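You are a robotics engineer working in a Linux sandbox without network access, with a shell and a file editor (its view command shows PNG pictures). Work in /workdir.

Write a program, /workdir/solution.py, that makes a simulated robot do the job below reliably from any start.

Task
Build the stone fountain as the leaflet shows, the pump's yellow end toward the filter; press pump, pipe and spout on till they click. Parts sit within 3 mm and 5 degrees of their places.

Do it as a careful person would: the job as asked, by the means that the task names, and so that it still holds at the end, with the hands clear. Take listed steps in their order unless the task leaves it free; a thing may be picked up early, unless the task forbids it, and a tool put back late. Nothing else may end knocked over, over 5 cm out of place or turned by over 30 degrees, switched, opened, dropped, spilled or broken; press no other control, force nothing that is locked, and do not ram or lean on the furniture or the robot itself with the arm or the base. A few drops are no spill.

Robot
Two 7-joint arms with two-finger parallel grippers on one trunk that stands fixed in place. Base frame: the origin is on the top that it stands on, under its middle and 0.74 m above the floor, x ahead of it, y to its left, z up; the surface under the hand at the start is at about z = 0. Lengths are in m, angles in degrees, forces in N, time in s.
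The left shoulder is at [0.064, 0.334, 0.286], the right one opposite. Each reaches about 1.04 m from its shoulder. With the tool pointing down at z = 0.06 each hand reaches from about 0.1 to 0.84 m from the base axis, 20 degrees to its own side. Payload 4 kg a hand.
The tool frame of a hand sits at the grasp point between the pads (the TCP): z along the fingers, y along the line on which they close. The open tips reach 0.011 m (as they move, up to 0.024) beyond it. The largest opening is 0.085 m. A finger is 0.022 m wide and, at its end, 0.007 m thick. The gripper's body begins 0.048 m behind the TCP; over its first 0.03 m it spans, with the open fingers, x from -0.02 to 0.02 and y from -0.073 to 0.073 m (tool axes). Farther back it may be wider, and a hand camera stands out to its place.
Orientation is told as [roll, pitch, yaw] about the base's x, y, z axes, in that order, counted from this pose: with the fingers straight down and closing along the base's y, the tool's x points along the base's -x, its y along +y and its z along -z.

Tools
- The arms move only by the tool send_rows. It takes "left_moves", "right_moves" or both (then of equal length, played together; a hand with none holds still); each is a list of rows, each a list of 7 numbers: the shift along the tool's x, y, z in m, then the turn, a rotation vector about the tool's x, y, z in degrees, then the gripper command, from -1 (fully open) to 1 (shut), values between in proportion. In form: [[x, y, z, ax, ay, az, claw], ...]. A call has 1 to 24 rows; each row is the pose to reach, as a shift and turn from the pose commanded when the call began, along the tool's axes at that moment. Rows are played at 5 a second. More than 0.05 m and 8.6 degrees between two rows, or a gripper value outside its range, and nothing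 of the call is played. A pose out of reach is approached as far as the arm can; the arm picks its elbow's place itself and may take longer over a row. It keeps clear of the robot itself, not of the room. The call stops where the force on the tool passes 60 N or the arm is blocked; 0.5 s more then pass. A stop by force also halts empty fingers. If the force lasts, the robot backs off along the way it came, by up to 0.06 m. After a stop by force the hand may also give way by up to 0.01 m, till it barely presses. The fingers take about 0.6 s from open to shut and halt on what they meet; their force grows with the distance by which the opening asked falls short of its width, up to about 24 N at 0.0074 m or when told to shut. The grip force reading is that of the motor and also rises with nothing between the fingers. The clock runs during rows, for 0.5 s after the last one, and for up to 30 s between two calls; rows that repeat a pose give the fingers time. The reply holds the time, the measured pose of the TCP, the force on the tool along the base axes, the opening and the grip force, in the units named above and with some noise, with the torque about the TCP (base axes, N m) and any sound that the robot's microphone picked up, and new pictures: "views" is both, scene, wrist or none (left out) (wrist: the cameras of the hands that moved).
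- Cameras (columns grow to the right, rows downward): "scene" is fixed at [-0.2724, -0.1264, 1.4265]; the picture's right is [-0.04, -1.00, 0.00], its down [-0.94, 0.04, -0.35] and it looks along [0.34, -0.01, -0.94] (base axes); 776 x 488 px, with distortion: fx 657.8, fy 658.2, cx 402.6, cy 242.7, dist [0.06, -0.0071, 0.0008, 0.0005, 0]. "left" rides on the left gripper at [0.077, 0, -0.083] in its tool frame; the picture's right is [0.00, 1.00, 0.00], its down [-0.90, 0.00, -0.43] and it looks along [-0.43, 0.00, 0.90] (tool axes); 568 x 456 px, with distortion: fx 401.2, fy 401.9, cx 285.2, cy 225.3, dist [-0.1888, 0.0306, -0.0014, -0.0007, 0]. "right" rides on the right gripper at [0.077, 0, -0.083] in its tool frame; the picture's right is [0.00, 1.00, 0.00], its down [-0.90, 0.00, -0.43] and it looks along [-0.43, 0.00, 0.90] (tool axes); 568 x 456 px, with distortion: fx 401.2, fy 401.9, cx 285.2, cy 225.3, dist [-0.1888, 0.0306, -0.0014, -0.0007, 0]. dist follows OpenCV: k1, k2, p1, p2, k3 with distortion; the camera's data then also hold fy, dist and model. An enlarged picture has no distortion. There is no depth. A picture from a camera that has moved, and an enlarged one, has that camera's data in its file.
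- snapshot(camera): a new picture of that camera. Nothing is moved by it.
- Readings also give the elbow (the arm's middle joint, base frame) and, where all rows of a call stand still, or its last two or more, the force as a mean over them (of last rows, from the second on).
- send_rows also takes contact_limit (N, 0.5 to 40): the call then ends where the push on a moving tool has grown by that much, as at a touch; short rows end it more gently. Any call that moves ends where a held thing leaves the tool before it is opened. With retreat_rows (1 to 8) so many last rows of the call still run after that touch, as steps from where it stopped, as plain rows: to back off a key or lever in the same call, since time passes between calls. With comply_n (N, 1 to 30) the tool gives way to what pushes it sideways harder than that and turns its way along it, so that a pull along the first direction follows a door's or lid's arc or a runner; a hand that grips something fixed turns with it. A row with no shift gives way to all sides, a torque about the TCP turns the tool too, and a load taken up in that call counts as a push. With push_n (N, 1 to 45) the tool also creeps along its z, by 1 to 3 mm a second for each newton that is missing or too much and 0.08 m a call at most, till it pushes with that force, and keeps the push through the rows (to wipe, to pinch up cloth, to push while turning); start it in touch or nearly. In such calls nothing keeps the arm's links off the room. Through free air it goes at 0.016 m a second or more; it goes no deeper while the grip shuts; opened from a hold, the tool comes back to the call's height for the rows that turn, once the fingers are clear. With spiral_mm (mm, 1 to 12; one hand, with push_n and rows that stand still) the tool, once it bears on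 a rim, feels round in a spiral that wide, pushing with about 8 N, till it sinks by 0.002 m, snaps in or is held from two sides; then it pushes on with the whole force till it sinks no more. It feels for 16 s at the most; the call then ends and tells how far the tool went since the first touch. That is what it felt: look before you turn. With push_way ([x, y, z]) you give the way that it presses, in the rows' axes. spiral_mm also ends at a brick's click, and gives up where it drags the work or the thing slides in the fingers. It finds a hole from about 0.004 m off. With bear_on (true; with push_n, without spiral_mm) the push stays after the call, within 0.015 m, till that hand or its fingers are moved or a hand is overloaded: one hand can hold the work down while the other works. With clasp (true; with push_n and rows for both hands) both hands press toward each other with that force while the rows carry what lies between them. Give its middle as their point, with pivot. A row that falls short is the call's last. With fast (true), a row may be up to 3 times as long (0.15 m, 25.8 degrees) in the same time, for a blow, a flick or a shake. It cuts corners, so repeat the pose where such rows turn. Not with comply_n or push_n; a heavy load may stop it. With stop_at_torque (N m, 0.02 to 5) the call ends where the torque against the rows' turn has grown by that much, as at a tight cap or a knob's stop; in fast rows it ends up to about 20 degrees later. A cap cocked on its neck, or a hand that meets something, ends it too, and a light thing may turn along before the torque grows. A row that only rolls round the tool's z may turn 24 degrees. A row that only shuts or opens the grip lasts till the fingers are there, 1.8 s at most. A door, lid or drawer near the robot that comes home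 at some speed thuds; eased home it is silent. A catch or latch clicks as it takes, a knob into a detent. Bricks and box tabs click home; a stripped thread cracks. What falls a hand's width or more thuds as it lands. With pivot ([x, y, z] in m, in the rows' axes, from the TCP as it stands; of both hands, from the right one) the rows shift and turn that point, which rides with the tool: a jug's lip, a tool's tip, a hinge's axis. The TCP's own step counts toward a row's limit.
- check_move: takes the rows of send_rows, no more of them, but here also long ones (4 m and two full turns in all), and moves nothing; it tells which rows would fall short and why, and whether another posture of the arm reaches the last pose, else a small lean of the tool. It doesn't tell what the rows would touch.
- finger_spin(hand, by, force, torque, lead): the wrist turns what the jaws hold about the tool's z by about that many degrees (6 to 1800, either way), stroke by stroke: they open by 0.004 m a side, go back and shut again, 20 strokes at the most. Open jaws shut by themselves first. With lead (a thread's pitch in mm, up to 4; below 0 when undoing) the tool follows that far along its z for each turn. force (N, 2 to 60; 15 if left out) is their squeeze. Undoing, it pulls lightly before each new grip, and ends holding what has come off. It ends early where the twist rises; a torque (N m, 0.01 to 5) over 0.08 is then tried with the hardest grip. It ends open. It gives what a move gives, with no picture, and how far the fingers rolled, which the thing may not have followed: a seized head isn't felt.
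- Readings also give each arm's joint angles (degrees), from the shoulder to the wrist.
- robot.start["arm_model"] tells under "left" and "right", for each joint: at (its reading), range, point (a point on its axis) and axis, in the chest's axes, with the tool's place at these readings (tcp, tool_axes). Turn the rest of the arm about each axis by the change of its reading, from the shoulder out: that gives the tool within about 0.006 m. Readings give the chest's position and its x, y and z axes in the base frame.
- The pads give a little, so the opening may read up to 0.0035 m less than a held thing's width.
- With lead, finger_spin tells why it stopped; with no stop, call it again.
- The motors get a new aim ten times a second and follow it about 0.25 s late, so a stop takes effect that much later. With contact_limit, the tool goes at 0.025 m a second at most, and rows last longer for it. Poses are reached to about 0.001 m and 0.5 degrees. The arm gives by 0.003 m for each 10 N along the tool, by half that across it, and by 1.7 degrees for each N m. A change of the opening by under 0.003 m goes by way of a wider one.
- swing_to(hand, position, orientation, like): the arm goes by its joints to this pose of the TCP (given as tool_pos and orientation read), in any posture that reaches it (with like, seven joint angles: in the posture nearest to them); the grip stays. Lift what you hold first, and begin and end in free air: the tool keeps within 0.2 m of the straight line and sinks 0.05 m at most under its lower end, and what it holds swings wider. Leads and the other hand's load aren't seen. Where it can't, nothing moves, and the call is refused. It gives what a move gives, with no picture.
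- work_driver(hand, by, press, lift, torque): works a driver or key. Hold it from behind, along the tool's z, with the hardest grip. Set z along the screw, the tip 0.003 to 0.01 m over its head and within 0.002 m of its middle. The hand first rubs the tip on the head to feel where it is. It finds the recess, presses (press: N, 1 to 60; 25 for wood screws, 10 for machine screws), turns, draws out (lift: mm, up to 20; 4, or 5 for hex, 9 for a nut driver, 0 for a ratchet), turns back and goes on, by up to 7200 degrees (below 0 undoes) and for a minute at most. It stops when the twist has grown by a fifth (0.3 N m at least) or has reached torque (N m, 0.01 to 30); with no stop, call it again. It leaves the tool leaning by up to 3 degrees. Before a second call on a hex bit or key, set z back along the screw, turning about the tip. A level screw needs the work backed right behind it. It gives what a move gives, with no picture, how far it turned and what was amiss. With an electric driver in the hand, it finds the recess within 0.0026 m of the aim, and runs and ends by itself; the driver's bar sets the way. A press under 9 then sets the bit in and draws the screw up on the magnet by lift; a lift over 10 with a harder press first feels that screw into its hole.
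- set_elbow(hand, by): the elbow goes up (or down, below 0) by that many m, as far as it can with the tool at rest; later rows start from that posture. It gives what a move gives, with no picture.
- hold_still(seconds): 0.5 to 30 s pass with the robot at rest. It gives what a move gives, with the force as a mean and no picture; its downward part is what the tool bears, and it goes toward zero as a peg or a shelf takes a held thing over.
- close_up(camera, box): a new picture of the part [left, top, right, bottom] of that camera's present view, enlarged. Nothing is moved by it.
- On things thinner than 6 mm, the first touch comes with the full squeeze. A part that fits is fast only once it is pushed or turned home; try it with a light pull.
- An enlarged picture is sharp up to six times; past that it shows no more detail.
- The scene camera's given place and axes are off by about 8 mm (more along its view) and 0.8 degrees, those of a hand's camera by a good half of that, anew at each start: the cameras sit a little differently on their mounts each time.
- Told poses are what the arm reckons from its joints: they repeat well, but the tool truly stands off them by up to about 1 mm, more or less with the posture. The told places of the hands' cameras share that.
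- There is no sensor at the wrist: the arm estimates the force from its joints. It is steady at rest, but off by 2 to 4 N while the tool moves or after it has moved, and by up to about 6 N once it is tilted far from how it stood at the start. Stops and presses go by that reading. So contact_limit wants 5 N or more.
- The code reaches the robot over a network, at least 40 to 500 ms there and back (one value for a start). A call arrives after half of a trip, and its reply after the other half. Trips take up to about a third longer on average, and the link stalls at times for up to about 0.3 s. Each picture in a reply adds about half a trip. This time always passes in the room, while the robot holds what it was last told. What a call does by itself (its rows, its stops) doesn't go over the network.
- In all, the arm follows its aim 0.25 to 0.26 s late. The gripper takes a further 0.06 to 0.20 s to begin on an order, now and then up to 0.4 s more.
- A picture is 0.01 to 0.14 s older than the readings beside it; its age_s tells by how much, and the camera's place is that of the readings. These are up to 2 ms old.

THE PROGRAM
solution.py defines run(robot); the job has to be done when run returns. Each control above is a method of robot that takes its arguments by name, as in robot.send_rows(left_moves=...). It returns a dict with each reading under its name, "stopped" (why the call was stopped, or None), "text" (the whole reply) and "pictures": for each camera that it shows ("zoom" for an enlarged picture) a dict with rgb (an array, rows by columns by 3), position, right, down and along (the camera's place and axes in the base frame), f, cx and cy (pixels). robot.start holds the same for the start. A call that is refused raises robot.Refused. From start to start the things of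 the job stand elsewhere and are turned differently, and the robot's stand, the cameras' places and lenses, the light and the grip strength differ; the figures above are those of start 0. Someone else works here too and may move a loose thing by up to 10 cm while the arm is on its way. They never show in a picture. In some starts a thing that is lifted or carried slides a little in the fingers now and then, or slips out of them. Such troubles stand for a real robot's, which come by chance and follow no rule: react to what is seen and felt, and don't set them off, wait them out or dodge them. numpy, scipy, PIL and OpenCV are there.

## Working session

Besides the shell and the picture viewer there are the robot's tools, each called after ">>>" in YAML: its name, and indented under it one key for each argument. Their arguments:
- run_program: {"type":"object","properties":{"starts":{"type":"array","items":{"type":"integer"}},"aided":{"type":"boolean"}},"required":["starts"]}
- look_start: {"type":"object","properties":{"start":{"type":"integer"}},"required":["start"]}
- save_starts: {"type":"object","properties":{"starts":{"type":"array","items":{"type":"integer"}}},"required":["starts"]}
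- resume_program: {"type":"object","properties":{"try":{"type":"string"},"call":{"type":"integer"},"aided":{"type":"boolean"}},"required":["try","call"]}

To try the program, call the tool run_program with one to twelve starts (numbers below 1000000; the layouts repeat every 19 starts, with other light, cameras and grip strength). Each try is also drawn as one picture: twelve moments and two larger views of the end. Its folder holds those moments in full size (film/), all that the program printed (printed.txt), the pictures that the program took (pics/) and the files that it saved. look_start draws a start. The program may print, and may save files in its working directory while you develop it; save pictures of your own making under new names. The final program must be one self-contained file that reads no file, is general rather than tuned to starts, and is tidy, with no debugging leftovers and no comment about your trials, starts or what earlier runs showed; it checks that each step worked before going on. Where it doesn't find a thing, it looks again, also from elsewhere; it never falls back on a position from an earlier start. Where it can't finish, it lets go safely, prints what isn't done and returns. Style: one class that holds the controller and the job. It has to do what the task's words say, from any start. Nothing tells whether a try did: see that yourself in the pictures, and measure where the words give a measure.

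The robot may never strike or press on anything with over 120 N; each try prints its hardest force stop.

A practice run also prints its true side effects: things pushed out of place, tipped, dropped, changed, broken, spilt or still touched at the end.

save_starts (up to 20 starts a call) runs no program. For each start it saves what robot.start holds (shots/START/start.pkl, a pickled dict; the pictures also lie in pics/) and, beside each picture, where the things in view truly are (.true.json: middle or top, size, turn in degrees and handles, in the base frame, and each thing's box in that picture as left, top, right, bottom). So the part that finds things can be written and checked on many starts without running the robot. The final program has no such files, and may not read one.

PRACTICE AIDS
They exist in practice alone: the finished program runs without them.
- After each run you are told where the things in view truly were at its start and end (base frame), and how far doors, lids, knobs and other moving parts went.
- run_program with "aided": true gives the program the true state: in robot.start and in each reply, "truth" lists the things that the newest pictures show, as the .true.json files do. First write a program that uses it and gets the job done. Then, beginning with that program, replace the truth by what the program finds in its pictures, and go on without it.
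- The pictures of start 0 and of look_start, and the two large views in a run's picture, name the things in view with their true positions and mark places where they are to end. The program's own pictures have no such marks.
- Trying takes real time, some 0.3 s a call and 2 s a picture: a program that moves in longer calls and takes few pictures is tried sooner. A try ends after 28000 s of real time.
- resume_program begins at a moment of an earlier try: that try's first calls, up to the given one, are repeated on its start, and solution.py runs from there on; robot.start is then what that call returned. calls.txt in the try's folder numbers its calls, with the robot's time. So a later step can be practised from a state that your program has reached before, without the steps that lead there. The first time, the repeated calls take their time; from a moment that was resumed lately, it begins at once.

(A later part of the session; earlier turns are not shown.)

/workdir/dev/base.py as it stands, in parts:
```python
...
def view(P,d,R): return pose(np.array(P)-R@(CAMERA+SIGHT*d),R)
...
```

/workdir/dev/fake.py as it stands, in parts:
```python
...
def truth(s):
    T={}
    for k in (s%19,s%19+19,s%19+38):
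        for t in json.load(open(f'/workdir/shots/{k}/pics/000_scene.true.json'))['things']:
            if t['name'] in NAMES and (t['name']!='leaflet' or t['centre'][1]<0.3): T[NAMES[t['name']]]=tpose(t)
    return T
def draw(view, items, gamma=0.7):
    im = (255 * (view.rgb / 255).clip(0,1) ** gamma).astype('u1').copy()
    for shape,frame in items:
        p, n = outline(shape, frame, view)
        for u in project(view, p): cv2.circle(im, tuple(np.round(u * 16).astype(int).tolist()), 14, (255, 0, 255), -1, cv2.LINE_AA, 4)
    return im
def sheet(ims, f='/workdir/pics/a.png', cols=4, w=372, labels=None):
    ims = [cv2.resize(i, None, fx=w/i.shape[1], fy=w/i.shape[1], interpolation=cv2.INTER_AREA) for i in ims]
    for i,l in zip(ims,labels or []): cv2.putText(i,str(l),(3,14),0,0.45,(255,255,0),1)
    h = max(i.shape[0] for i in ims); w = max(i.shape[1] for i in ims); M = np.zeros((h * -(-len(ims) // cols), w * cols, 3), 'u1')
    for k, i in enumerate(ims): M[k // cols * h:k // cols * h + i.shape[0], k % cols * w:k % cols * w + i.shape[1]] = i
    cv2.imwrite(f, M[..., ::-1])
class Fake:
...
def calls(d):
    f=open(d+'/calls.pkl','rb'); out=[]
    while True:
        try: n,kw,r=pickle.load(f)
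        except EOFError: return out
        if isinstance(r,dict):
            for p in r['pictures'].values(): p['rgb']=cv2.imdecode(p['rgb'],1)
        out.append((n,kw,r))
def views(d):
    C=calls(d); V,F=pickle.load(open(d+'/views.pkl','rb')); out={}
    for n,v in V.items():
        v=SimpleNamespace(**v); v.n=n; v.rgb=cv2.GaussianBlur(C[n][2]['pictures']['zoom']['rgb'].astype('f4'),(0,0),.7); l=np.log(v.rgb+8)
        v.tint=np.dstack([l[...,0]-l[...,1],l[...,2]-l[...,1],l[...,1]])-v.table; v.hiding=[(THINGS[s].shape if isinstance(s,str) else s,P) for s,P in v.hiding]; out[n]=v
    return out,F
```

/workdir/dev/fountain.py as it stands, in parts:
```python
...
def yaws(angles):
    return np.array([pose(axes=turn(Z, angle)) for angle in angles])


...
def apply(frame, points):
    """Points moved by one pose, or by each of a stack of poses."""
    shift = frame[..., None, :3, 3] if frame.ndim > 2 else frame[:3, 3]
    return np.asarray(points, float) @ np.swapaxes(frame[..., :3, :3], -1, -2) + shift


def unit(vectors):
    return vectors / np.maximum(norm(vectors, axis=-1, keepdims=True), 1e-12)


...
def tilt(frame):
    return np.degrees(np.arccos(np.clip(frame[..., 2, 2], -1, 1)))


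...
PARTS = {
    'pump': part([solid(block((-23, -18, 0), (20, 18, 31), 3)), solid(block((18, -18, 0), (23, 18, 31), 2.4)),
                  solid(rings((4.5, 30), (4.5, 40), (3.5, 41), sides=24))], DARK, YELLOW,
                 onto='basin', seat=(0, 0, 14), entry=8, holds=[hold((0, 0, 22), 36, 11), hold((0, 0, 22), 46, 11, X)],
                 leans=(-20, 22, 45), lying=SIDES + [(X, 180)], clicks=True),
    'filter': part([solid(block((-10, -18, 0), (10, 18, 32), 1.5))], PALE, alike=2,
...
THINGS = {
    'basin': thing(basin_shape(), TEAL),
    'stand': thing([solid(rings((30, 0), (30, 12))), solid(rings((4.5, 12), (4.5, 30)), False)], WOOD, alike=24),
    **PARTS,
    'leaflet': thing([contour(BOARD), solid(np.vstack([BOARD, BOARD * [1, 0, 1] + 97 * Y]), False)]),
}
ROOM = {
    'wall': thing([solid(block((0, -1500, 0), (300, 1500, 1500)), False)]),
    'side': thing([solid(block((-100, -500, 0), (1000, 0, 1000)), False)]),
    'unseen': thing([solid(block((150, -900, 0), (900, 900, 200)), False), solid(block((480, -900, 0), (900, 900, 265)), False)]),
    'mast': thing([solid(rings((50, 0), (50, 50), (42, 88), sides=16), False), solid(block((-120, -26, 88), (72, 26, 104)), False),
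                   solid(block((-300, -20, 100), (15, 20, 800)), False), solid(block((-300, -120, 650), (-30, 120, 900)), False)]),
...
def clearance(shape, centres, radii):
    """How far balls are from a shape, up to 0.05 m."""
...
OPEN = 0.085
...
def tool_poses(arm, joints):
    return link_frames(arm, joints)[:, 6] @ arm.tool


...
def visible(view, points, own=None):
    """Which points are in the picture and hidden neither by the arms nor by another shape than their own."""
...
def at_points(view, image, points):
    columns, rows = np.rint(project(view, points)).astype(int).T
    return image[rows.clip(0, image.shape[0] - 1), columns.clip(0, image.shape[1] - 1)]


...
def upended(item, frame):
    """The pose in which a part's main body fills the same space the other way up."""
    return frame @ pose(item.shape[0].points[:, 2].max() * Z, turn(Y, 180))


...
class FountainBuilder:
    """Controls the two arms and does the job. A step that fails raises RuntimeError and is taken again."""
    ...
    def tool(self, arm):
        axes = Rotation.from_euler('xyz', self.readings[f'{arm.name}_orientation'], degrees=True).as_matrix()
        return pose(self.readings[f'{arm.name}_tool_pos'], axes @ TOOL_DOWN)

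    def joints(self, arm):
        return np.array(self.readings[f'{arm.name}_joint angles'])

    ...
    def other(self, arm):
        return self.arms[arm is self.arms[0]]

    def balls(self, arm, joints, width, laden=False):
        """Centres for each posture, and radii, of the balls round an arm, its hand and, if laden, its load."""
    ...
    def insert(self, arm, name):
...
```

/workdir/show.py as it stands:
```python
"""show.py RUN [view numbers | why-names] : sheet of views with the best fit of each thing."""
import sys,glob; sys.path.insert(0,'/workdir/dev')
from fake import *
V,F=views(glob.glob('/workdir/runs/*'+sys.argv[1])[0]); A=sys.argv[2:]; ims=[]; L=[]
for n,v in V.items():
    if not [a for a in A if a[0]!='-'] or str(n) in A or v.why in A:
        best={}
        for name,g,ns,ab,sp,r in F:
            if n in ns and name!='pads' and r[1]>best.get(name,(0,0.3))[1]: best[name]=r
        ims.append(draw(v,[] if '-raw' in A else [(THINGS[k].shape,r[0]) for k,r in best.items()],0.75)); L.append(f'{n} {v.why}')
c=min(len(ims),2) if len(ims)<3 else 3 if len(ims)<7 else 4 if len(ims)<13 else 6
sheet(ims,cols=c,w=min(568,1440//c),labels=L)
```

>>> run_program:
  starts: [0,2,4,5,6]
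  aided: true

```text
start 0: the program ran to its end; ended at 589 s after 367 calls; force stops 0; side effects: none; picture: runs/021_start0/film.png
truly, at the start (base frame, m): fountain basin middle [0.26, -0.185, 0.032], turned -91.0 degrees; filter block middle [0.104, -0.087, 0.016], turned 53.0 degrees; basin cover middle [0.293, 0.24, 0.01], turned -62.0 degrees; large black stone middle [0.246, -0.602, 0.012], turned 10.0 degrees; red stone middle [0.226, -0.359, 0.011], turned 25.0 degrees; green stone middle [0.02, -0.46, 0.01], turned -84.0 degrees; small white stone middle [0.344, -0.408, 0.009], turned -116.0 degrees; cordless pump middle [0.127, -0.014, 0.021], turned -163.0 degrees; copper pipe middle [0.268, -0.008, 0.071], turned 109.0 degrees; copper spout middle [0.356, -0.016, 0.012], turned 2.0 degrees; leaflet middle [0.498, -0.189, 0.133], turned -91.0 degrees; peg stand middle [0.268, -0.008, 0.015], turned 109.0 degrees
truly, at the end (base frame, m): fountain basin middle [0.26, -0.185, 0.032], turned -91.0 degrees; basin cover middle [0.26, -0.185, 0.062], turned -31.0 degrees; large black stone middle [0.26, -0.185, 0.083], turned -91.0 degrees; red stone middle [0.261, -0.185, 0.105], turned -65.0 degrees; green stone middle [0.259, -0.186, 0.125], turned -111.0 degrees; small white stone middle [0.26, -0.186, 0.144], turned -81.0 degrees; copper pipe middle [0.26, -0.185, 0.105], turned 124.0 degrees; copper spout middle [0.26, -0.185, 0.167], turned -9.0 degrees
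built; 9; cpu 46

start 2: the program ran to its end; ended at 452 s after 268 calls; force stops 0; side effects: none; picture: runs/021_start2/film.png
truly, at the start (base frame, m): fountain basin middle [0.375, 0.03, 0.032], turned -89.0 degrees; filter block middle [0.131, 0.274, 0.016], turned 137.0 degrees; basin cover middle [0.407, 0.385, 0.01], turned -164.0 degrees; large black stone middle [0.383, -0.212, 0.012], turned -18.0 degrees; red stone middle [0.158, -0.023, 0.011], turned -11.0 degrees; green stone middle [0.432, -0.354, 0.01], turned 9.0 degrees; small white stone middle [0.064, -0.204, 0.009], turned -8.0 degrees; cordless pump middle [0.505, 0.215, 0.021], turned -133.0 degrees; copper pipe middle [0.366, 0.195, 0.071], turned 89.0 degrees; copper spout middle [0.474, -0.189, 0.012], turned -3.0 degrees; leaflet middle [0.627, -0.058, 0.133], turned -91.0 degrees; peg stand middle [0.366, 0.195, 0.015], turned 89.0 degrees
truly, at the end (base frame, m): fountain basin middle [0.375, 0.03, 0.032], turned -89.0 degrees; basin cover middle [0.375, 0.029, 0.062], turned 151.0 degrees; large black stone middle [0.376, 0.029, 0.083], turned -89.0 degrees; red stone middle [0.376, 0.03, 0.105], turned -64.0 degrees; green stone middle [0.375, 0.028, 0.125], turned -108.0 degrees; small white stone middle [0.064, -0.204, 0.009], turned -8.0 degrees; cordless pump middle [0.375, 0.03, 0.035], turned -89.0 degrees; copper pipe middle [0.375, 0.03, 0.105], turned 58.0 degrees; copper spout middle [0.474, -0.189, 0.012], turned -3.0 degrees
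built; 7; cpu 37; setback: the fingers are not round the white stone; setback: it found no way there; nothing moved; setback: it found no way there; nothing moved; setback: it found no way there; nothing moved; setback: it found no way there; nothing moved; setback: it found no way there; nothing moved; setback: it found no way there; nothing moved; setback: it found no way there; nothing moved

start 4: the program ran to its end; ended at 363 s after 230 calls; force stops 0; side effects: none; picture: runs/021_start4/film.png
truly, at the start (base frame, m): fountain basin middle [0.367, -0.086, 0.032], turned -101.0 degrees; filter block middle [0.115, 0.179, 0.016], turned -107.0 degrees; basin cover middle [0.453, 0.337, 0.01], turned 171.0 degrees; large black stone middle [0.422, -0.357, 0.012], turned 92.0 degrees; red stone middle [0.172, -0.224, 0.011], turned 167.0 degrees; green stone middle [0.302, -0.374, 0.01], turned 85.0 degrees; small white stone middle [0.273, -0.273, 0.009], turned 74.0 degrees; cordless pump middle [0.287, 0.261, 0.021], turned -141.0 degrees; copper pipe middle [0.265, 0.096, 0.071], turned 93.0 degrees; copper spout middle [0.483, -0.254, 0.012], turned -38.0 degrees; leaflet middle [0.63, -0.191, 0.133], turned -91.0 degrees; peg stand middle [0.265, 0.096, 0.015], turned 93.0 degrees
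truly, at the end (base frame, m): fountain basin middle [0.367, -0.086, 0.032], turned -101.0 degrees; filter block middle [0.36, -0.127, 0.03], turned 80.0 degrees; basin cover middle [0.506, 0.308, 0.01], turned 171.0 degrees; large black stone middle [0.422, -0.357, 0.012], turned 92.0 degrees; red stone middle [0.172, -0.224, 0.011], turned 167.0 degrees; green stone middle [0.302, -0.374, 0.01], turned 85.0 degrees; small white stone middle [0.273, -0.273, 0.009], turned 74.0 degrees; cordless pump middle [0.367, -0.086, 0.035], turned -101.0 degrees; copper pipe middle [0.367, -0.086, 0.105], turned 81.0 degrees; copper spout middle [0.483, -0.254, 0.012], turned -38.0 degrees; peg stand middle [0.266, 0.096, 0.015], turned 93.0 degrees; pin cap middle [0.381, 0.665, 0.008], turned 90.0 degrees; pin cap middle [0.329, 0.665, 0.008], turned 90.0 degrees; pin cap middle [0.277, 0.665, 0.008], turned 90.0 degrees
built; 3; cpu 83; setback: the cover has gone from its place; setback: no hand can take the cover and put it in; setback: no hand can take the cover and put it in; setback: no hand can take the cover and put it in; setback: no hand can take the cover and put it in; setback: no hand can take the cover and put it in; setback: no hand can take the cover and put it in; setback: no hand can take the cover and put it in

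start 5: the program ran to its end; ended at 471 s after 298 calls; force stops 0; side effects: none; picture: runs/021_start5/film.png
truly, at the start (base frame, m): fountain basin middle [0.291, -0.032, 0.032], turned -94.0 degrees; filter block middle [0.057, 0.181, 0.016], turned 173.0 degrees; basin cover middle [0.433, 0.317, 0.01], turned 58.0 degrees; large black stone middle [0.413, -0.38, 0.012], turned 59.0 degrees; red stone middle [0.095, -0.212, 0.011], turned -144.0 degrees; green stone middle [0.305, -0.426, 0.01], turned 143.0 degrees; small white stone middle [0.429, -0.248, 0.009], turned -61.0 degrees; cordless pump middle [0.237, 0.181, 0.021], turned 103.0 degrees; copper pipe middle [0.328, 0.136, 0.071], turned 89.0 degrees; copper spout middle [0.296, -0.265, 0.012], turned -69.0 degrees; leaflet middle [0.583, -0.072, 0.133], turned -90.0 degrees; peg stand middle [0.328, 0.136, 0.015], turned 89.0 degrees
truly, at the end (base frame, m): fountain basin middle [0.291, -0.032, 0.032], turned -94.0 degrees; basin cover middle [0.291, -0.032, 0.062], turned 25.0 degrees; large black stone middle [0.291, -0.031, 0.083], turned -95.0 degrees; red stone middle [0.292, -0.032, 0.105], turned -69.0 degrees; green stone middle [0.29, -0.032, 0.125], turned -114.0 degrees; small white stone middle [0.291, -0.032, 0.144], turned -84.0 degrees; copper pipe middle [0.291, -0.032, 0.105], turned 84.0 degrees; copper spout middle [0.291, -0.032, 0.167], turned -79.0 degrees
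built; 9; cpu 52; setback: the pipe is not between the fingers

start 6: the program ran to its end; ended at 672 s after 423 calls; force stops 0; side effects: none; picture: runs/021_start6/film.png
truly, at the start (base frame, m): fountain basin middle [0.373, -0.106, 0.032], turned -102.0 degrees; filter block middle [0.199, 0.248, 0.016], turned 106.0 degrees; basin cover middle [0.562, 0.281, 0.01], turned -102.0 degrees; large black stone middle [0.405, -0.506, 0.012], turned -117.0 degrees; red stone middle [0.189, -0.328, 0.011], turned -121.0 degrees; green stone middle [0.294, -0.415, 0.01], turned -175.0 degrees; small white stone middle [0.457, -0.317, 0.009], turned -81.0 degrees; cordless pump middle [0.231, 0.186, 0.021], turned -107.0 degrees; copper pipe middle [0.393, 0.129, 0.071], turned 70.0 degrees; copper spout middle [0.165, -0.068, 0.012], turned -108.0 degrees; leaflet middle [0.621, -0.14, 0.133], turned -90.0 degrees; peg stand middle [0.393, 0.129, 0.015], turned 70.0 degrees
truly, at the end (base frame, m): fountain basin middle [0.373, -0.106, 0.032], turned -102.0 degrees; basin cover middle [0.374, -0.106, 0.062], turned -102.0 degrees; large black stone middle [0.373, -0.106, 0.083], turned -102.0 degrees; red stone middle [0.374, -0.106, 0.105], turned -77.0 degrees; green stone middle [0.206, 0.134, 0.01], turned -151.0 degrees; small white stone middle [0.457, -0.317, 0.009], turned -81.0 degrees; copper pipe middle [0.373, -0.106, 0.105], turned 65.0 degrees; copper spout middle [0.165, -0.068, 0.012], turned -108.0 degrees; peg stand middle [0.392, 0.129, 0.015], turned 70.0 degrees
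built; 6; cpu 63; setback: the green stone is not between the fingers; setback: it found no way there; nothing moved; setback: the fingers are not round the green stone; setback: the fingers are not round the green stone; setback: it found no way there; nothing moved; setback: the fingers are not round the green stone; setback: the fingers are not round the green stone; setback: the fingers are not round the green stone
```

```bash
cd /workdir && sed -n '/HOME green stone True/,$p' runs/021_start2/log.txt | cut -c1-230 | head -36; echo ------; sed -n '/HOME red stone True/,$p' runs/021_start6/log.txt | cut -c1-230 | head -70
```

```text
HOME green stone True 1.8mm 0.5deg err [0.37 1.28 0.51] yaw -0.6 tilt 0.5/0 foot 0.115
HOME white stone False 412.1mm 78.4deg err [-1.47  0.36  0.  ] yaw 7.8 tilt 0.0/0 foot 0.0
PLAN white stone left cost 7.8 lean 29 direct w40 [ 73.  48.   0.  81. -31.  64. 124.] 0.2s
  [233] t420 swing r [ 304.6 -368.4  470.1] F[0.6, 1.3, -1.0] o85.2/0  dq 2 q [-26 -25   1 100 -14  84  49]  
  [234] t423 swing l [397.9  54.7 344.9] F[-0.2, 1.5, -1.3] o85.2/0  dq 3 q [ 23  12  -2  91 -22  73  85]  
  [235] t426 swing l [  67.  -203.4   96.4] F[-0.1, 0.6, -0.4] o85.2/0  dq 4 q [ 72  48  -4  81 -29  62 122]  
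SURVEY 236 lost [] new [] moved [] white stone [0.87 0.66] err [-0.77  0.13  0.  ] yaw 1.0 tilt 0.0/0 foot 0.0
  [237] t428 send_ l [  68.  -204.2   69.4] F[-1.2, 0.6, -0.9] o54.4/0 {'contact_limit': 10}   
SURVEY 238 lost [] new [] moved [] white stone [0.87] err [-0.33  0.16  0.  ] yaw 1.0 tilt 0.0/0 foot 0.0
  [239] t431 send_ l [  68.3 -204.1   39.3] F[-1.2, 0.5, 0.6] o54.4/0 {'contact_limit': 10}   
SURVEY 240 lost [] new [] moved [] white stone [0.83] err [-0.3   0.08  0.  ] yaw 0.8 tilt 0.0/0 foot 0.0
setback: the fingers are not round the white stone
  [241] t433 send_ l [  68.4 -204.2   39.3] F[-0.5, 0.6, 0.3] o68.3/0    
  [242] t435 send_ l [  68.4 -204.4  106.3] F[-0.9, 0.5, -1.7] o68.3/0    
  [243] t436 send_ l [  68.4 -204.4  106.2] F[-1.5, 1.2, -1.2] o85.2/0    
HOME white stone False 411.4mm 71.4deg err [-0.3   0.08  0.  ] yaw 0.8 tilt 0.0/0 foot 0.0
PLAN white stone left cost 9.0 lean 36 direct w40 [ 71.  54.   0.  74. -33.  74. 132.] 0.1s
  [244] swing_to REFUSED it found no way there; nothing moved
setback: it found no way there; nothing moved
  [245] t438 send_ l [  68.4 -203.9  119.4] F[-1.5, 1.0, -1.0] o85.2/0    
HOME white stone False 411.4mm 71.4deg err [-0.3   0.08  0.  ] yaw 0.8 tilt 0.0/0 foot 0.0
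PLAN white stone left cost 9.5 lean 36 direct w40 [ 71.  54.   0.  74. -33.  74. 132.] 0.1s
  [246] swing_to REFUSED it found no way there; nothing moved
setback: it found no way there; nothing moved
  [247] t439 send_ l [  68.3 -204.   128.4] F[-1.5, 0.1, -0.9] o85.2/0    
HOME white stone False 411.4mm 71.4deg err [-0.3   0.08  0.  ] yaw 0.8 tilt 0.0/0 foot 0.0
PLAN white stone left cost 9.5 lean 36 direct w40 [ 71.  54.   0.  74. -33.  74. 132.] 0.1s
  [248] swing_to REFUSED it found no way there; nothing moved
setback: it found no way there; nothing moved
  [249] t440 send_ l [  68.4 -204.2  135.3] F[0.5, 0.4, -1.0] o85.2/0    
HOME white stone False 411.4mm 71.4deg err [-0.3   0.08  0.  ] yaw 0.8 tilt 0.0/0 foot 0.0
PLAN white stone left cost 9.3 lean 36 direct w40 [ 71.  54.   0.  74. -33.  74. 132.] 0.1s
  [250] swing_to REFUSED it found no way there; nothing moved
setback: it found no way there; nothing moved
  [251] t442 send_ l [  68.4 -203.9  135.9] F[0.6, 1.3, -0.7] o85.2/0    
HOME white stone False 411.4mm 71.4deg err [-0.3   0.08  0.  ] yaw 0.8 tilt 0.0/0 foot 0.0
------
HOME red stone True 2.9mm 1.1deg err [ 0.06 -0.83  0.86] yaw 0.2 tilt 1.1/0 foot 0.094
HOME green stone False 338.0mm 53.7deg err [ 3.25 -0.28 -0.15] yaw -0.5 tilt 0.0/0 foot 0.0
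PLAN green stone right cost 5.6 lean 29 direct w47 [  17.   39.   40.  115.  -13.   61. -144.] 0.1s
  [184] t285 swing l [304.  368.5 469.8] F[1.6, -1.8, 1.2] o84.8/0  dq 2 q [-26 -25   1 100 -14  84  49]  
  [185] t295 swing r [ 304.2 -414.6   95.4] F[1.1, 0.7, 0.8] o85.3/0  dq 2 q [  18   40   42  116  -14   61 -143]  
SURVEY 186 lost [] new [] moved [] green stone [0.91 0.62] err [ 1.69  0.79 -0.15] yaw -0.4 tilt 0.0/0 foot 0.0
  [187] t298 send_ r [ 302.1 -414.    55.6] F[1.2, 0.0, -0.6] o60.3/0 {'contact_limit': 10}   
SURVEY 188 lost [] new [] moved [] green stone [0.91] err [ 1.68  0.8  -0.15] yaw -0.3 tilt 0.0/0 foot 0.0
  [189] t300 send_ r [ 302.6 -414.    25.2] F[0.4, -0.1, 0.9] o60.3/0 {'contact_limit': 10}   
SURVEY 190 lost [] new [] moved [] green stone [0.88] err [ 2.13  0.86 -0.15] yaw -0.3 tilt 0.0/0 foot 0.0
  [191] t302 send_ r [ 302.9 -413.9   25.4] F[0.5, -0.2, 0.8] o46.3/43    
  [192] t303 send_ r [ 302.4 -413.6   55.3] F[-0.1, 0.0, -2.0] o46.3/42    
LOAD 193 green stone [0.81 0.81 0.81] change [ 0.2   0.67 -0.43] [ 0.38 -0.32  0.12] err [ 1.83  0.66 -0.48] yaw -0.1 tilt 0.4/0 foot 0.03
  [194] t305 swing r [ 302.6 -413.5  145.2] F[0.1, -0.4, -2.4] o46.3/42  dq 0 q [  21   33   45  113  -10   69 -145]  
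  [195] t308 swing r [ 387.9 -136.5  215.1] F[0.0, -0.4, 0.1] o38.4/0  dq 4 q [  58   38   38   83   -8   91 -148] stopped (right hand): the held thing left the tool; the commanded pose is now the measured one {'heard': 'thud'}
setback: the green stone is not between the fingers
  [196] t309 send_ r [ 389.4 -138.6  214.9] F[-0.3, -0.5, 0.5] o52.4/0    
  [197] t310 send_ r [ 389.2 -138.5  220.4] F[-0.4, -1.7, -0.5] o52.4/0    
  [198] t311 send_ r [ 389.2 -138.5  220.4] F[-0.1, -1.3, -0.7] o85.3/0    
SURVEY 199 lost [] new [] moved []
  [200] t314 swing r [ 400.  -272.   206.3] F[1.1, 0.2, -1.9] o85.3/0  dq 1 q [  22   26    0   99   15   76 -149]  
  [201] t316 send_ r [ 439.5 -271.9  206. ] F[-0.6, -1.7, -1.0] o85.3/0    
  [203] t318 send_ r [ 357.3 -228.9  206.3] F[0.8, -0.6, -1.6] o85.3/0    
  [205] t320 send_ r [ 357.4 -314.1  205.7] F[-0.5, -0.8, -1.6] o85.3/0    
EXAMINE 206 green stone [ 0.36 -0.33  0.01] True err [0.67 1.15 0.24] yaw -0.7 tilt 176.8/0 foot 0.0
HOME green stone False 246.6mm 176.8deg err [0.67 1.15 0.24] yaw -0.7 tilt 176.8/0 foot 0.0
PLAN green stone right cost 19.7 lean -41 staged w47 [ 7. 48.  0. 93.  8. 80. 12.] 0.3s
  [207] t332 swing r [ 373.2 -334.6   92.3] F[0.0, -1.2, -1.0] o85.3/0  dq 1 q [ 6 48 -1 93  9 80 12]  
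SURVEY 208 lost [] new [] moved [] green stone [0.81 0.62] err [0.88 1.17 0.24] yaw 0.8 tilt 176.8/0 foot 0.0
  [209] t334 send_ r [ 373.1 -332.2   52.9] F[0.8, -0.6, 0.3] o61.2/0 {'contact_limit': 10}   
SURVEY 210 lost [] new [] moved [] green stone [0.72] err [1.59 0.97 0.24] yaw 1.8 tilt 176.8/0 foot 0.0
  [211] t336 send_ r [ 372.8 -330.7   23. ] F[-0.9, -2.3, 1.3] o61.6/0 {'contact_limit': 10}   
SURVEY 212 lost [] new [] moved [] green stone [0.69] err [1.48 0.61 0.24] yaw 5.3 tilt 176.8/0 foot 0.0
  [213] t339 send_ r [ 374.  -331.2   25.2] F[2.8, -2.2, 6.2] o46.8/42    
  [214] t340 send_ r [ 372.6 -330.9   52.9] F[0.2, -0.5, -3.0] o46.3/42    
LOAD 215 green stone [0.56 0.65 0.63] change [-0.83  0.81  4.94] [ 1.32 -2.36  3.79] err [1.99 1.77 0.16] yaw -0.5 tilt 177.7/2 foot 0.024
  [216] t342 swing r [ 372.3 -331.1   66.7] F[-0.7, 0.0, -1.9] o46.3/43  dq 0 q [ 7 50 -1 94 10 76 12]  
  [217] t345 swing r [ 284.8 -323.7   83. ] F[-0.7, 0.2, -1.5] o46.3/41  dq 2 q [ -9  20   3 140 -21  29 -20]  
  [218] swing_to REFUSED it found no way there; nothing moved
setback: it found no way there; nothing moved
  [219] t348 swing r [ 258.2 -399.8   59.8] F[0.6, -0.8, -1.3] o46.3/42  dq 1 q [-26  45   1 113  -6  64  -1]  
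LOAD 220 green stone [0.66 0.68 0.69] change [-0.92 -0.    2.14] [-0.54  0.63  0.43] err [ 2.21 -0.23  1.1 ] yaw -0.9 tilt 179.3/2 foot 0.028
  [221] t350 send_ r [ 257.8 -398.9   43.4] F[0.5, -0.3, -1.4] o46.3/42    
  [222] t351 send_ r [ 257.3 -398.6   31.1] F[1.3, 1.4, 1.1] o46.3/42 {'contact_limit': 8}   
  [223] t352 send_ r [ 257.5 -398.9   29.9] F[0.8, 0.0, -0.4] o60.8/0    
  [224] t354 send_ r [ 257.7 -398.6   70. ] F[-0.3, 0.1, 0.0] o60.8/0    
  [225] t355 send_ r [ 258.3 -398.9   99.6] F[1.5, 0.6, 0.4] o85.3/0    
HOME green stone False 326.7mm 179.1deg err [ 2.05 -0.41 -0.04] yaw -0.4 tilt 178.8/0 foot 0.0
PLAN green stone right cost 16.6 lean -41 staged w47 [-25.  40.   0. 113.  -5.  68.  -5.] 0.7s
  [227] t357 swing r [ 259.5 -398.5   93.2] F[1.1, -0.2, 0.3] o85.3/0  dq 2 q [-24  40   2 113  -5  68  -4]  
SURVEY 228 lost [] new [] moved [] green stone [0.85 0.61] err [ 1.54  0.17 -0.04] yaw -0.2 tilt 178.8/0 foot 0.0
  [229] t360 send_ r [ 259.1 -398.2   53.2] F[0.7, 0.8, 0.6] o61.2/0 {'contact_limit': 10}   
SURVEY 230 lost [] new [] moved [] green stone [0.78] err [ 1.25  0.5  -0.04] yaw -1.2 tilt 178.8/0 foot 0.0
  [231] t362 send_ r [ 258.8 -398.5   23.3] F[1.0, 1.2, -0.2] o61.2/0 {'contact_limit': 10}   
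SURVEY 232 lost [] new [] moved [] green stone [0.72] err [ 2.11 -0.51 -0.04] yaw -1.2 tilt 178.8/0 foot 0.0
  [233] t364 send_ r [ 258.1 -398.5   24.5] F[1.4, 1.0, 3.6] o46.3/42    
  [234] t365 send_ r [ 258.  -398.1   53.9] F[1.9, -0.5, -1.6] o46.3/42    
LOAD 235 green stone [0.66 0.65 0.66] change [-0.54  0.82  0.22] [-0.62 -1.02 -0.53] err [ 2.5  -0.79  1.27] yaw -1.2 tilt 178.3/1 foot 0.029
  [236] t369 swing r [ 257.9 -398.6  174.3] F[1.0, -0.8, -1.7] o46.3/42  dq 0 q [-25  30   1 111  -5  80  -6]  
  [237] t370 swing r [ 332.9 -364.1  212.4] F[1.6, -0.3, -1.1] o46.3/42  dq 1 q [-22  19 -16 107   2  75 -14]  
  [238] t374 swing r [ 449.4 -257.   214.5] F[0.4, -0.2, -1.8] o46.3/42  dq 2 q [ -1  13 -24 114  24  46 -62]  
  [239] t378 swing r [525.7 -42.4 166.9] F[0.4, -2.3, -3.5] o46.3/42  dq 0 q [  61   41    4  101   66   57 -134]  
  [240] t380 swing r [470.5 229.6  83.5] F[1.1, -0.4, -2.5] o46.3/42  dq 1 q [  79   71    1   70   83   72 -140]  
  [241] t382 swing r [471.  229.   67.5] F[0.4, -1.5, -3.3] o46.3/43  dq 1 q [  79   73    1   69   83   71 -140]  
LOAD 242 green stone [0.65 0.65 0.66] change [ 0.04 -0.04  0.02] [-0.1  -0.01 -0.04] err [-1.4  -0.08  1.74] yaw 3.5 tilt 65.0/114 foot 0.028
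  [243] t383 send_ r [470.9 229.5  49.5] F[0.1, -0.7, -4.1] o46.3/43    
  [244] t384 send_ r [471.2 229.5  36.2] F[0.0, -1.7, -2.5] o46.3/42 {'contact_limit': 8}   
  [245] t385 send_ r [471.2 229.5  36.2] F[0.2, -0.7, -1.9] o60.8/0    
  [246] t388 send_ r [423.5 232.8  50.8] F[-0.1, -1.5, -2.4] o60.8/0    
  [247] t389 send_ r [423.3 233.2  91.1] F[0.9, -0.3, -2.4] o60.8/0    
```

```bash
cd /workdir && sed -n '/\[247\]/,$p' runs/021_start6/log.txt | cut -c1-200 | grep -v "send_.*o8[45]" | head -60; echo -----; sed -n '/HOME pipe True/,$p' runs/021_start4/log.txt | cut -c1-200 | grep -v '^  \[' | head -12
```

```text
  [247] t389 send_ r [423.3 233.2  91.1] F[0.9, -0.3, -2.4] o60.8/0    
SURVEY 251 lost [] new [] moved []
  [252] t394 swing r [418.6 200.1 149. ] F[0.4, -1.1, -0.8] o85.3/0  dq 1 q [  81   48    7   85   59   51 -117]  
  [253] t398 swing r [385.  207.1 206.1] F[0.1, -0.5, -0.5] o85.3/0  dq 1 q [ 67  36  -1  79  26  50 -62]  
EXAMINE 259 green stone [0.45 0.23 0.01] True err [-1.15  0.1  -0.2 ] yaw 0.4 tilt 178.9/180 foot 0.0
HOME green stone False 360.6mm 179.4deg err [-1.15  0.1  -0.2 ] yaw 0.4 tilt 178.9/180 foot 0.0
PLAN green stone right cost 16.5 lean 71 staged w47 [ 67.  71. -26.  78. -75. -86.  37.] 0.5s
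  [260] t410 swing r [315.4 451.  205.9] F[0.1, -0.2, -1.1] o85.3/0  dq 1 q [ 66  50 -13  85 -24 -22 -13]  
  [261] t414 swing r [445.9 230.5  87.5] F[0.2, -0.4, -2.3] o85.3/0  dq 2 q [ 68  71 -24  78 -76 -85  37]  
SURVEY 262 lost [] new [] moved [] green stone [0.91 0.65] err [-1.25 -0.14 -0.2 ] yaw 0.6 tilt 178.9/180 foot 0.0
  [263] t417 send_ r [446.2 231.2  47.5] F[0.1, 0.9, -0.9] o60.3/0 {'contact_limit': 10}   
SURVEY 264 lost [] new [] moved [] green stone [0.9] err [-1.12 -0.25 -0.2 ] yaw 0.1 tilt 178.9/180 foot 0.0
  [265] t419 send_ r [446.6 232.5  21.9] F[-0.8, -1.5, 6.9] o60.3/0 {'contact_limit': 10}   
SURVEY 266 lost [] new [] moved [] green stone [0.88] err [-1.19 -0.34 -0.2 ] yaw 0.3 tilt 178.9/180 foot 0.0
setback: the fingers are not round the green stone
  [267] t421 send_ r [446.6 232.4  22. ] F[-0.4, -0.3, 0.3] o75.2/0    
  [268] t423 send_ r [446.3 231.2  94.8] F[0.7, -0.8, -2.8] o75.2/0    
HOME green stone False 360.1mm 179.4deg err [-1.19 -0.34 -0.2 ] yaw 0.3 tilt 178.9/180 foot 0.0
PLAN green stone right cost 16.3 lean 71 staged w47 [ 67.  71. -26.  78. -75. -86.  37.] 0.5s
  [270] t425 swing r [446.5 230.6  88.1] F[0.3, -0.8, -1.9] o85.3/0  dq 2 q [ 68  71 -24  78 -77 -85  37]  
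SURVEY 271 lost [] new [] moved [] green stone [0.91 0.65] err [-1.1   0.11 -0.2 ] yaw 0.5 tilt 178.9/180 foot 0.0
  [272] t428 send_ r [446.5 231.6  47.6] F[0.0, -0.6, -1.0] o61.2/0 {'contact_limit': 10}   
SURVEY 273 lost [] new [] moved [] green stone [0.9] err [-1.  -0.3 -0.2] yaw 0.1 tilt 178.9/180 foot 0.0
  [274] t430 send_ r [447.3 232.3  21.9] F[-0.5, -3.4, 4.3] o61.2/0 {'contact_limit': 10}   
SURVEY 275 lost [] new [] moved [] green stone [0.88] err [-1.01 -0.49 -0.2 ] yaw 0.2 tilt 178.9/180 foot 0.0
setback: the fingers are not round the green stone
  [276] t432 send_ r [447.2 232.4  21.9] F[-0.7, -0.8, -1.5] o75.2/0    
  [277] t434 send_ r [446.8 231.   94.7] F[0.4, 0.1, -3.8] o75.2/0    
HOME green stone False 360.0mm 179.4deg err [-1.01 -0.49 -0.2 ] yaw 0.2 tilt 178.9/180 foot 0.0
PLAN green stone right cost 18.1 lean -41 staged w47 [72. 55. -0. 75. 55. 49. 71.] 0.6s
  [279] t436 swing r [447.  230.6 117.8] F[-0.2, -0.6, -2.1] o85.3/0  dq 0 q [ 68  67 -24  79 -79 -85  39]  
  [280] swing_to REFUSED it found no way there; nothing moved
setback: it found no way there; nothing moved
HOME green stone False 360.0mm 179.4deg err [-1.01 -0.49 -0.2 ] yaw 0.2 tilt 178.9/180 foot 0.0
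PLAN green stone right cost 17.1 lean 71 staged w47 [ 67.  71. -26.  78. -76. -86.  37.] 0.6s
  [282] t439 swing r [446.2 230.4  88.3] F[0.5, -0.6, -2.9] o85.3/0  dq 2 q [ 68  71 -24  78 -77 -86  37]  
SURVEY 283 lost [] new [] moved [] green stone [0.91 0.65] err [-1.52 -0.02 -0.2 ] yaw 0.5 tilt 178.9/180 foot 0.0
  [284] t442 send_ r [446.1 231.   47.1] F[1.8, -1.0, -2.6] o61.2/0 {'contact_limit': 10}   
SURVEY 285 lost [] new [] moved [] green stone [0.9] err [-1.06 -0.4  -0.2 ] yaw 0.0 tilt 178.9/180 foot 0.0
  [286] t444 send_ r [447.  232.1  22. ] F[-1.3, -2.7, 5.7] o61.2/0 {'contact_limit': 10}   
SURVEY 287 lost [] new [] moved [] green stone [0.89] err [-0.95 -0.53 -0.2 ] yaw 0.4 tilt 178.9/180 foot 0.0
setback: the fingers are not round the green stone
  [288] t446 send_ r [446.8 232.2  21.9] F[-0.4, -0.5, -2.5] o75.2/0    
  [289] t448 send_ r [446.9 231.6  95. ] F[0.0, -0.5, -2.8] o75.2/0    
HOME green stone False 360.0mm 179.4deg err [-0.95 -0.53 -0.2 ] yaw 0.4 tilt 178.9/180 foot 0.0
PLAN green stone right cost 17.3 lean 71 staged w47 [ 67.  71. -26.  78. -75. -86.  37.] 0.6s
  [291] t451 swing r [446.9 230.4  87.6] F[-0.4, -0.9, -2.0] o85.3/0  dq 2 q [ 67  71 -24  78 -77 -85  37]  
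SURVEY 292 lost [] new [] moved [] green stone [0.91 0.65] err [-1.24  0.05 -0.2 ] yaw 0.5 tilt 178.9/180 foot 0.0
  [293] t453 send_ r [446.3 231.7  47.4] F[0.3, -0.4, -3.1] o61.2/0 {'contact_limit': 10}   
SURVEY 294 lost [] new [] moved [] green stone [0.9] err [-0.98 -0.23 -0.2 ] yaw 0.1 tilt 178.9/180 foot 0.0
  [295] t455 send_ r [447.  232.5  21.8] F[0.0, -1.6, 5.1] o61.2/0 {'contact_limit': 10}   
SURVEY 296 lost [] new [] moved [] green stone [0.88] err [-1.07 -0.48 -0.2 ] yaw 0.3 tilt 178.9/180 foot 0.0
setback: the fingers are not round the green stone
  [297] t457 send_ r [446.9 232.6  21.8] F[-0.1, -1.3, -0.3] o75.2/0    
  [298] t459 send_ r [446.5 231.1  94.7] F[0.4, -0.3, -1.9] o75.2/0    
HOME green stone False 360.0mm 179.4deg err [-1.07 -0.48 -0.2 ] yaw 0.3 tilt 178.9/180 foot 0.0
PLAN green stone right cost 15.9 lean 71 staged w47 [ 67.  71. -26.  78. -75. -86.  37.] 0.5s
  [300] t462 swing r [446.8 230.4  88.1] F[0.6, -0.3, -1.2] o85.3/0  dq 2 q [ 67  71 -25  78 -76 -85  37]  
SURVEY 301 lost [] new [] moved [] green stone [0.91 0.65] err [-1.15 -0.04 -0.2 ] yaw 0.5 tilt 178.9/180 foot 0.0
  [302] t464 send_ r [446.4 231.2  47.6] F[0.1, 0.0, -2.6] o61.2/0 {'contact_limit': 10}   
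-----
HOME pipe True 3.2mm 0.8deg err [ 0.22  1.61 -2.21] yaw -1.7 tilt 0.7/0 foot 0.045
HOME cover False 435.7mm 29.0deg err [ 1.03  1.29 -0.5 ] yaw -0.4 tilt 0.0/0 foot 0.0
PLAN cover right cost 2.8 lean 36 direct w32 [ 72.  66.  -0.  43.  38.  61. -83.] 1.9s
SIGHT 108 pipe 0.81 change [-0.69  0.16 -1.02] err [ 0.32  0.64 -0.83] yaw -1.4 tilt 0.0/0 foot 0.045
SURVEY 110 lost [] new [] moved [] cover [0.86 0.61 0.72 0.68 0.72 0.87] err [-1.12 -0.4  -0.5 ] yaw -0.2 tilt 0.0/0 foot 0.0
SURVEY 112 lost ['cover'] new [] moved [] cover [0.07 0.08 0.06 0.07 0.07 0.08 0.06] 
setback: the cover has gone from its place
SURVEY 116 lost [] new [] moved []
EXAMINE 127 cover [0.57 0.55 0.01] False 
EXAMINE 134 cover [0.5  0.31 0.01] True err [ -0.7   -0.48 -16.23] yaw 29.8 tilt 179.9/0 foot 0.0
HOME cover False 419.2mm 179.9deg err [ -0.7   -0.48 -16.23] yaw 29.8 tilt 179.9/0 foot 0.0
setback: no hand can take the cover and put it in
```

```bash
cd /workdir && cat > /tmp/v.py <<'E'
import sys; sys.path.insert(0,'/workdir/dev')
from fake import *
ims=[];L=[]
for run,ns in (('020_start1',(172,195,228)),('021_start6',(193,215,235))):
    V,F=views('/workdir/runs/'+run)
    for n in ns: ims.append(draw(V[n],[],0.8)); L.append(n)
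sheet(ims,cols=3,w=480,labels=L)
E
python3 /tmp/v.py
```

```text
(no output)
```

View /workdir/pics/a.png

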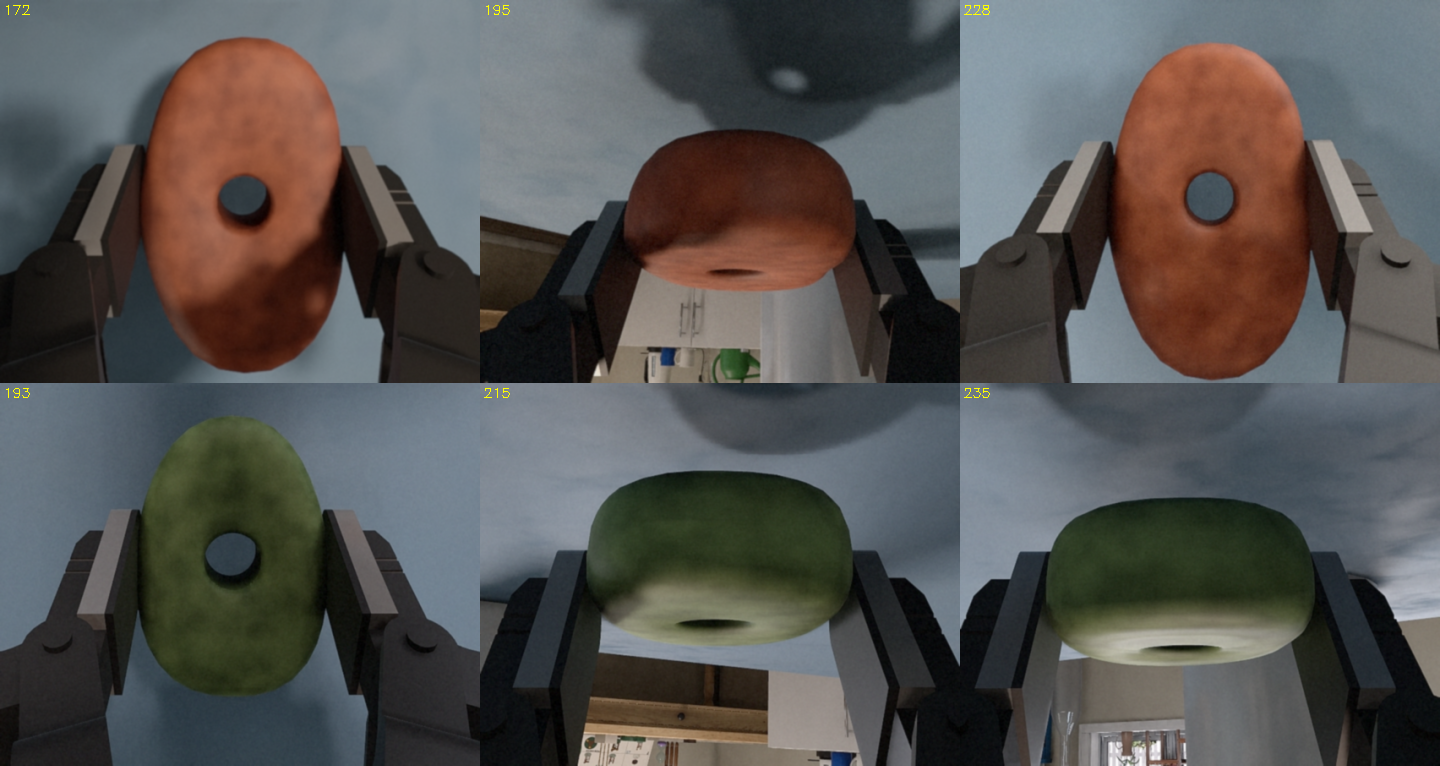

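```bash
cd /workdir && cat > /tmp/v.py <<'E'
import sys; sys.path.insert(0,'/workdir/dev')
from fake import *
def mottling(item, view, frame):
    grid = np.mgrid[-0.055:0.055:0.001, -0.03:0.03:0.001]
    points = np.column_stack([grid.reshape(2, -1).T, np.full(grid[0].size, item.hull[:, 2].max())])
    flat = (clearance(item.shape, points * [1.12, 1.12, 0.99], 0) < 0) & (norm(points[:, :2], axis=1) > 0.009)
    mask = (flat & visible(view, apply(frame, points), item.shape)).reshape(grid[0].shape).astype(float)
    grey = at_points(view, view.tint[..., 2], apply(frame, points)).reshape(mask.shape)
    fine, coarse = (ndimage.gaussian_filter(grey * mask, s) / (ndimage.gaussian_filter(mask, s) + 1e-9) for s in SIG)
    return unit(((fine - coarse).clip(-0.03,0.03) * mask).ravel())
for SIG in (1,2),(1,3):
  ims=[]
  for run,name,ref,ns in (('021_start6','green stone',186,(188,202,204,206,208,228,255,257,259,262)),('020_start1','red stone',165,(167,180,182,184,213,215,217,236,238,240))):
    V,F=views('/workdir/runs/'+run); item=PARTS[name]
    def best(n): return max([f[5] for f in F if f[0]==name and n in f[2]],key=lambda r:r[1])[0]
    R=mottling(item,V[ref],best(ref)); ims.append(R)
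    for n in ns:
        f=best(n)
        if tilt(f)>90: f=upended(item,f)
        M=[mottling(item,V[n],f@t) for t in yaws([0,180])]; c=[R@m for m in M]; ims.append(M[np.argmax(c)])
        print(n,V[n].truth.get(name,{}).get('tilt'),np.round(max(c),2),end='; ')
    print()
sheet([np.repeat((128+i.reshape(110,60)*2500).clip(0,255).astype('u1')[...,None],3,2) for i in ims],cols=11,w=120)
E
python3 /tmp/v.py
```

```text
188 0 0.9; 202 0 0.76; 204 0 0.84; 206 0 0.87; 208 0 0.66; 228 0 0.67; 255 180 0.07; 257 180 0.07; 259 180 0.1; 262 180 0.14; 
167 0 0.71; 180 180 0.08; 182 180 0.09; 184 180 0.1; 213 0 0.77; 215 0 0.76; 217 0 0.75; 236 0 0.76; 238 0 0.76; 240 0 0.74; 
188 0 0.92; 202 0 0.77; 204 0 0.82; 206 0 0.86; 208 0 0.69; 228 0 0.67; 255 180 0.03; 257 180 0.05; 259 180 0.08; 262 180 0.11; 
167 0 0.71; 180 180 0.08; 182 180 0.12; 184 180 0.11; 213 0 0.65; 215 0 0.64; 217 0 0.63; 236 0 0.66; 238 0 0.65; 240 0 0.64; 
```

```bash
cd /workdir && cat > /tmp/v.py <<'E'
import sys,glob; sys.path.insert(0,'/workdir/dev')
from fake import *
def parts(b,arm,q,w=OPEN):
    c,r=b.balls(arm,q,w); o=b.other(arm); fc,fr=b.balls(o,b.joints(o),OPEN)
    g=norm(c[:,:,None]-fc[:,None],axis=3)-fr-r[:,None]; g=g.min(0); i=np.unravel_index(g.argmin(),g.shape)
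    s=(norm(c[:,10:,None]-c[:,None,:6],axis=3)-r[:6]-r[10:,None]).min(0); j=np.unravel_index(s.argmin(),s.shape)
    m=(clearance(ROOM['mast'].shape,c,r+0.1)+0.1).min(0)
    return f'other {g.min()*1000:.0f} {int(i[0]),int(i[1])} self {s.min()*1000:.0f} {int(j[0]+10),int(j[1])} mast {m.min()*1000:.0f} ball {m.argmin()} {c[-1,m.argmin()]}'
for run,s in (('021_start2',2),('021_start6',6)):
    C=calls('/workdir/runs/'+run); b=FountainBuilder(Fake(s)); k=0
    for n,(name,kw,r) in enumerate(C):
        if isinstance(r,dict) and 'left_tool_pos' in r: b.readings=r
        if s==2 and n in (235,237,239,242,249): print(n,parts(b,b.arms[0],b.joints(b.arms[0])),b.joints(b.arms[0]), r['text'][:0])
        if s==2 and n==239: print(r['text'][:300], kw['left_moves'][-1])
        if isinstance(r,str) and k<3:
            k+=1; arm=b.arms[kw['hand']=='right']; q0,q1=b.joints(arm),np.array(kw['like']); P=tool_poses(arm,np.linspace(q0,q1,20))
            print(run,n,q0.round(),q1.round(),P[0,:3,3],P[-1,:3,3],'dev',norm(P[:,:3,3]-np.linspace(P[0,:3,3],P[-1,:3,3],20),axis=1).max().round(3),'minz',P[:,2,3].min().round(3),'tilt',(180-tilt(P[::4])).round(),parts(b,arm,np.linspace(q0,q1,20)))
E
python3 /tmp/v.py
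```

```text
235 other 3 (33, 3) self 281 (10, 5) mast 59 ball 6 [0.13 0.11 0.5 ] [ 71.5  48.2  -3.5  81.2 -28.7  62.3 122.2] 
237 other 3 (17, 1) self 287 (10, 5) mast 64 ball 6 [0.14 0.1  0.48] [ 71.3  52.   -4.5  79.  -26.8  62.5 125.5] 
239 other 8 (17, 1) self 286 (10, 5) mast 69 ball 6 [0.14 0.09 0.47] [ 70.9  54.9  -5.2  79.5 -26.7  59.3 126.8] 
time: 431.0
left_tool_pos: [0.0683, -0.2041, 0.0393]
left_orientation: [0.0, 29.0, -4.5]
left_contact_force: [-1.2, 0.5, 0.6]
left_ft_torque: [0.13, -0.06, -0.21]
left_opening: 0.0544
left_finger_force: 0.1
left_joint angles: [70.9, 54.9, -5.2, 79.5, -26.7, 59.3, 126.8]
left_elbow: [0.178, 0.007, 0. [-0.014923081107699188, 7.89948675579133e-05, 0.02602862310263812, 0.0036644010924204375, -1.3908879065735184e-15, -0.006610754565195091, -0.263529411764706]
242 other -1 (33, 3) self 290 (10, 5) mast 60 ball 6 [0.13 0.11 0.49] [ 71.5  48.8  -4.2  77.8 -26.3  66.4 123.5] 
021_start2 244 [ 72.  49.  -4.  78. -26.  66. 124.] [ 71.  54.   0.  74. -33.  74. 132.] [ 0.07 -0.2   0.11] [ 0.07 -0.2   0.1 ] dev 0.001 minz 0.096 tilt [29. 30. 32. 33. 35.] other -1 (33, 3) self 290 (10, 5) mast 60 ball 6 [0.14 0.09 0.47]
021_start2 246 [ 71.  48.  -4.  77. -26.  68. 123.] [ 71.  54.   0.  74. -33.  74. 132.] [ 0.07 -0.2   0.12] [ 0.07 -0.2   0.1 ] dev 0.0 minz 0.096 tilt [29. 30. 32. 33. 35.] other -2 (33, 3) self 292 (10, 5) mast 59 ball 6 [0.14 0.09 0.47]
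021_start2 248 [ 71.  47.  -4.  77. -26.  69. 122.] [ 71.  54.   0.  74. -33.  74. 132.] [ 0.07 -0.2   0.13] [ 0.07 -0.2   0.1 ] dev 0.0 minz 0.096 tilt [29. 31. 32. 33. 35.] other -3 (17, 2) self 293 (10, 5) mast 58 ball 6 [0.14 0.09 0.47]
249 other -4 (17, 2) self 294 (10, 5) mast 58 ball 6 [0.13 0.11 0.5 ] [ 71.3  46.5  -4.5  76.5 -25.6  69.6 121.6] 
021_start6 218 [ -9.  20.   3. 140. -21.  29. -20.] [  41.   47.   44.  122.  -22.   68. -149.] [ 0.28 -0.32  0.08] [ 0.22 -0.3   0.08] dev 0.022 minz 0.067 tilt [11. 18. 25. 32. 39.] other 352 (7, 23) self 83 (31, 3) mast 143 ball 5 [ 0.18 -0.23  0.43]
021_start6 280 [ 68.  67. -24.  79. -79. -85.  39.] [ 44.  43. -11.  92. -34.   7.  49.] [0.45 0.23 0.12] [0.46 0.25 0.14] dev 0.103 minz 0.118 tilt [71. 67. 63. 58. 50.] other 7 (10, 3) self 248 (10, 5) mast 75 ball 5 [ 0.16 -0.23  0.44]
021_start6 353 [ 27.  23.   7. 131.   8.  36.   9.] [-55.  43. -39. 119. -21.  43. 127.] [0.31 0.27 0.09] [0.4  0.29 0.12] dev 0.052 minz 0.065 tilt [12. 13. 18. 26. 35.] other 433 (7, 7) self 119 (10, 5) mast 119 ball 5 [0.14 0.45 0.44]
```

```bash
cd /workdir && grep -h "SURVEY" runs/021_start[0-6]/log.txt | grep -v "lost \[\]" | cut -c1-150; cat > /tmp/v.py <<'E'
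import sys,glob; sys.path.insert(0,'/workdir/dev')
from fake import *
C=calls('/workdir/runs/021_start6'); b=FountainBuilder(Fake(6)); b.readings=C[265][2]; a=b.arms[1]; T=b.tool(a); print(T)
P=truth(6)
c,r=b.balls(a,b.joints(a),0.06)
for k in ('stand','basin','leaflet'): g=clearance(THINGS[k].shape,apply(inv(P[k]),c),r)[0]; print(k,g.min()*1000,g.argmin())
g=c[0,4:,2]-r[4:]; print(g.min()*1000,g.argmin()+4); print(C[265][2]['right_ft_torque'],C[263][2]['right_ft_torque'])
E
python3 /tmp/v.py; python3 show.py 021_start6 262 264 266
```

```text
SURVEY 112 lost ['cover'] new [] moved [] cover [0.07 0.08 0.06 0.07 0.07 0.08 0.06] 
[[ 0.34  0.01  0.94  0.45]
 [-0.01 -1.    0.02  0.23]
 [ 0.94 -0.02 -0.34  0.02]
 [ 0.    0.    0.    1.  ]]
stand 14.763618556148346 23
basin 50.0 0
leaflet 50.0 0
5.024598074322896 18
[-0.09, 0.82, 0.0] [0.16, -0.03, -0.28]
```

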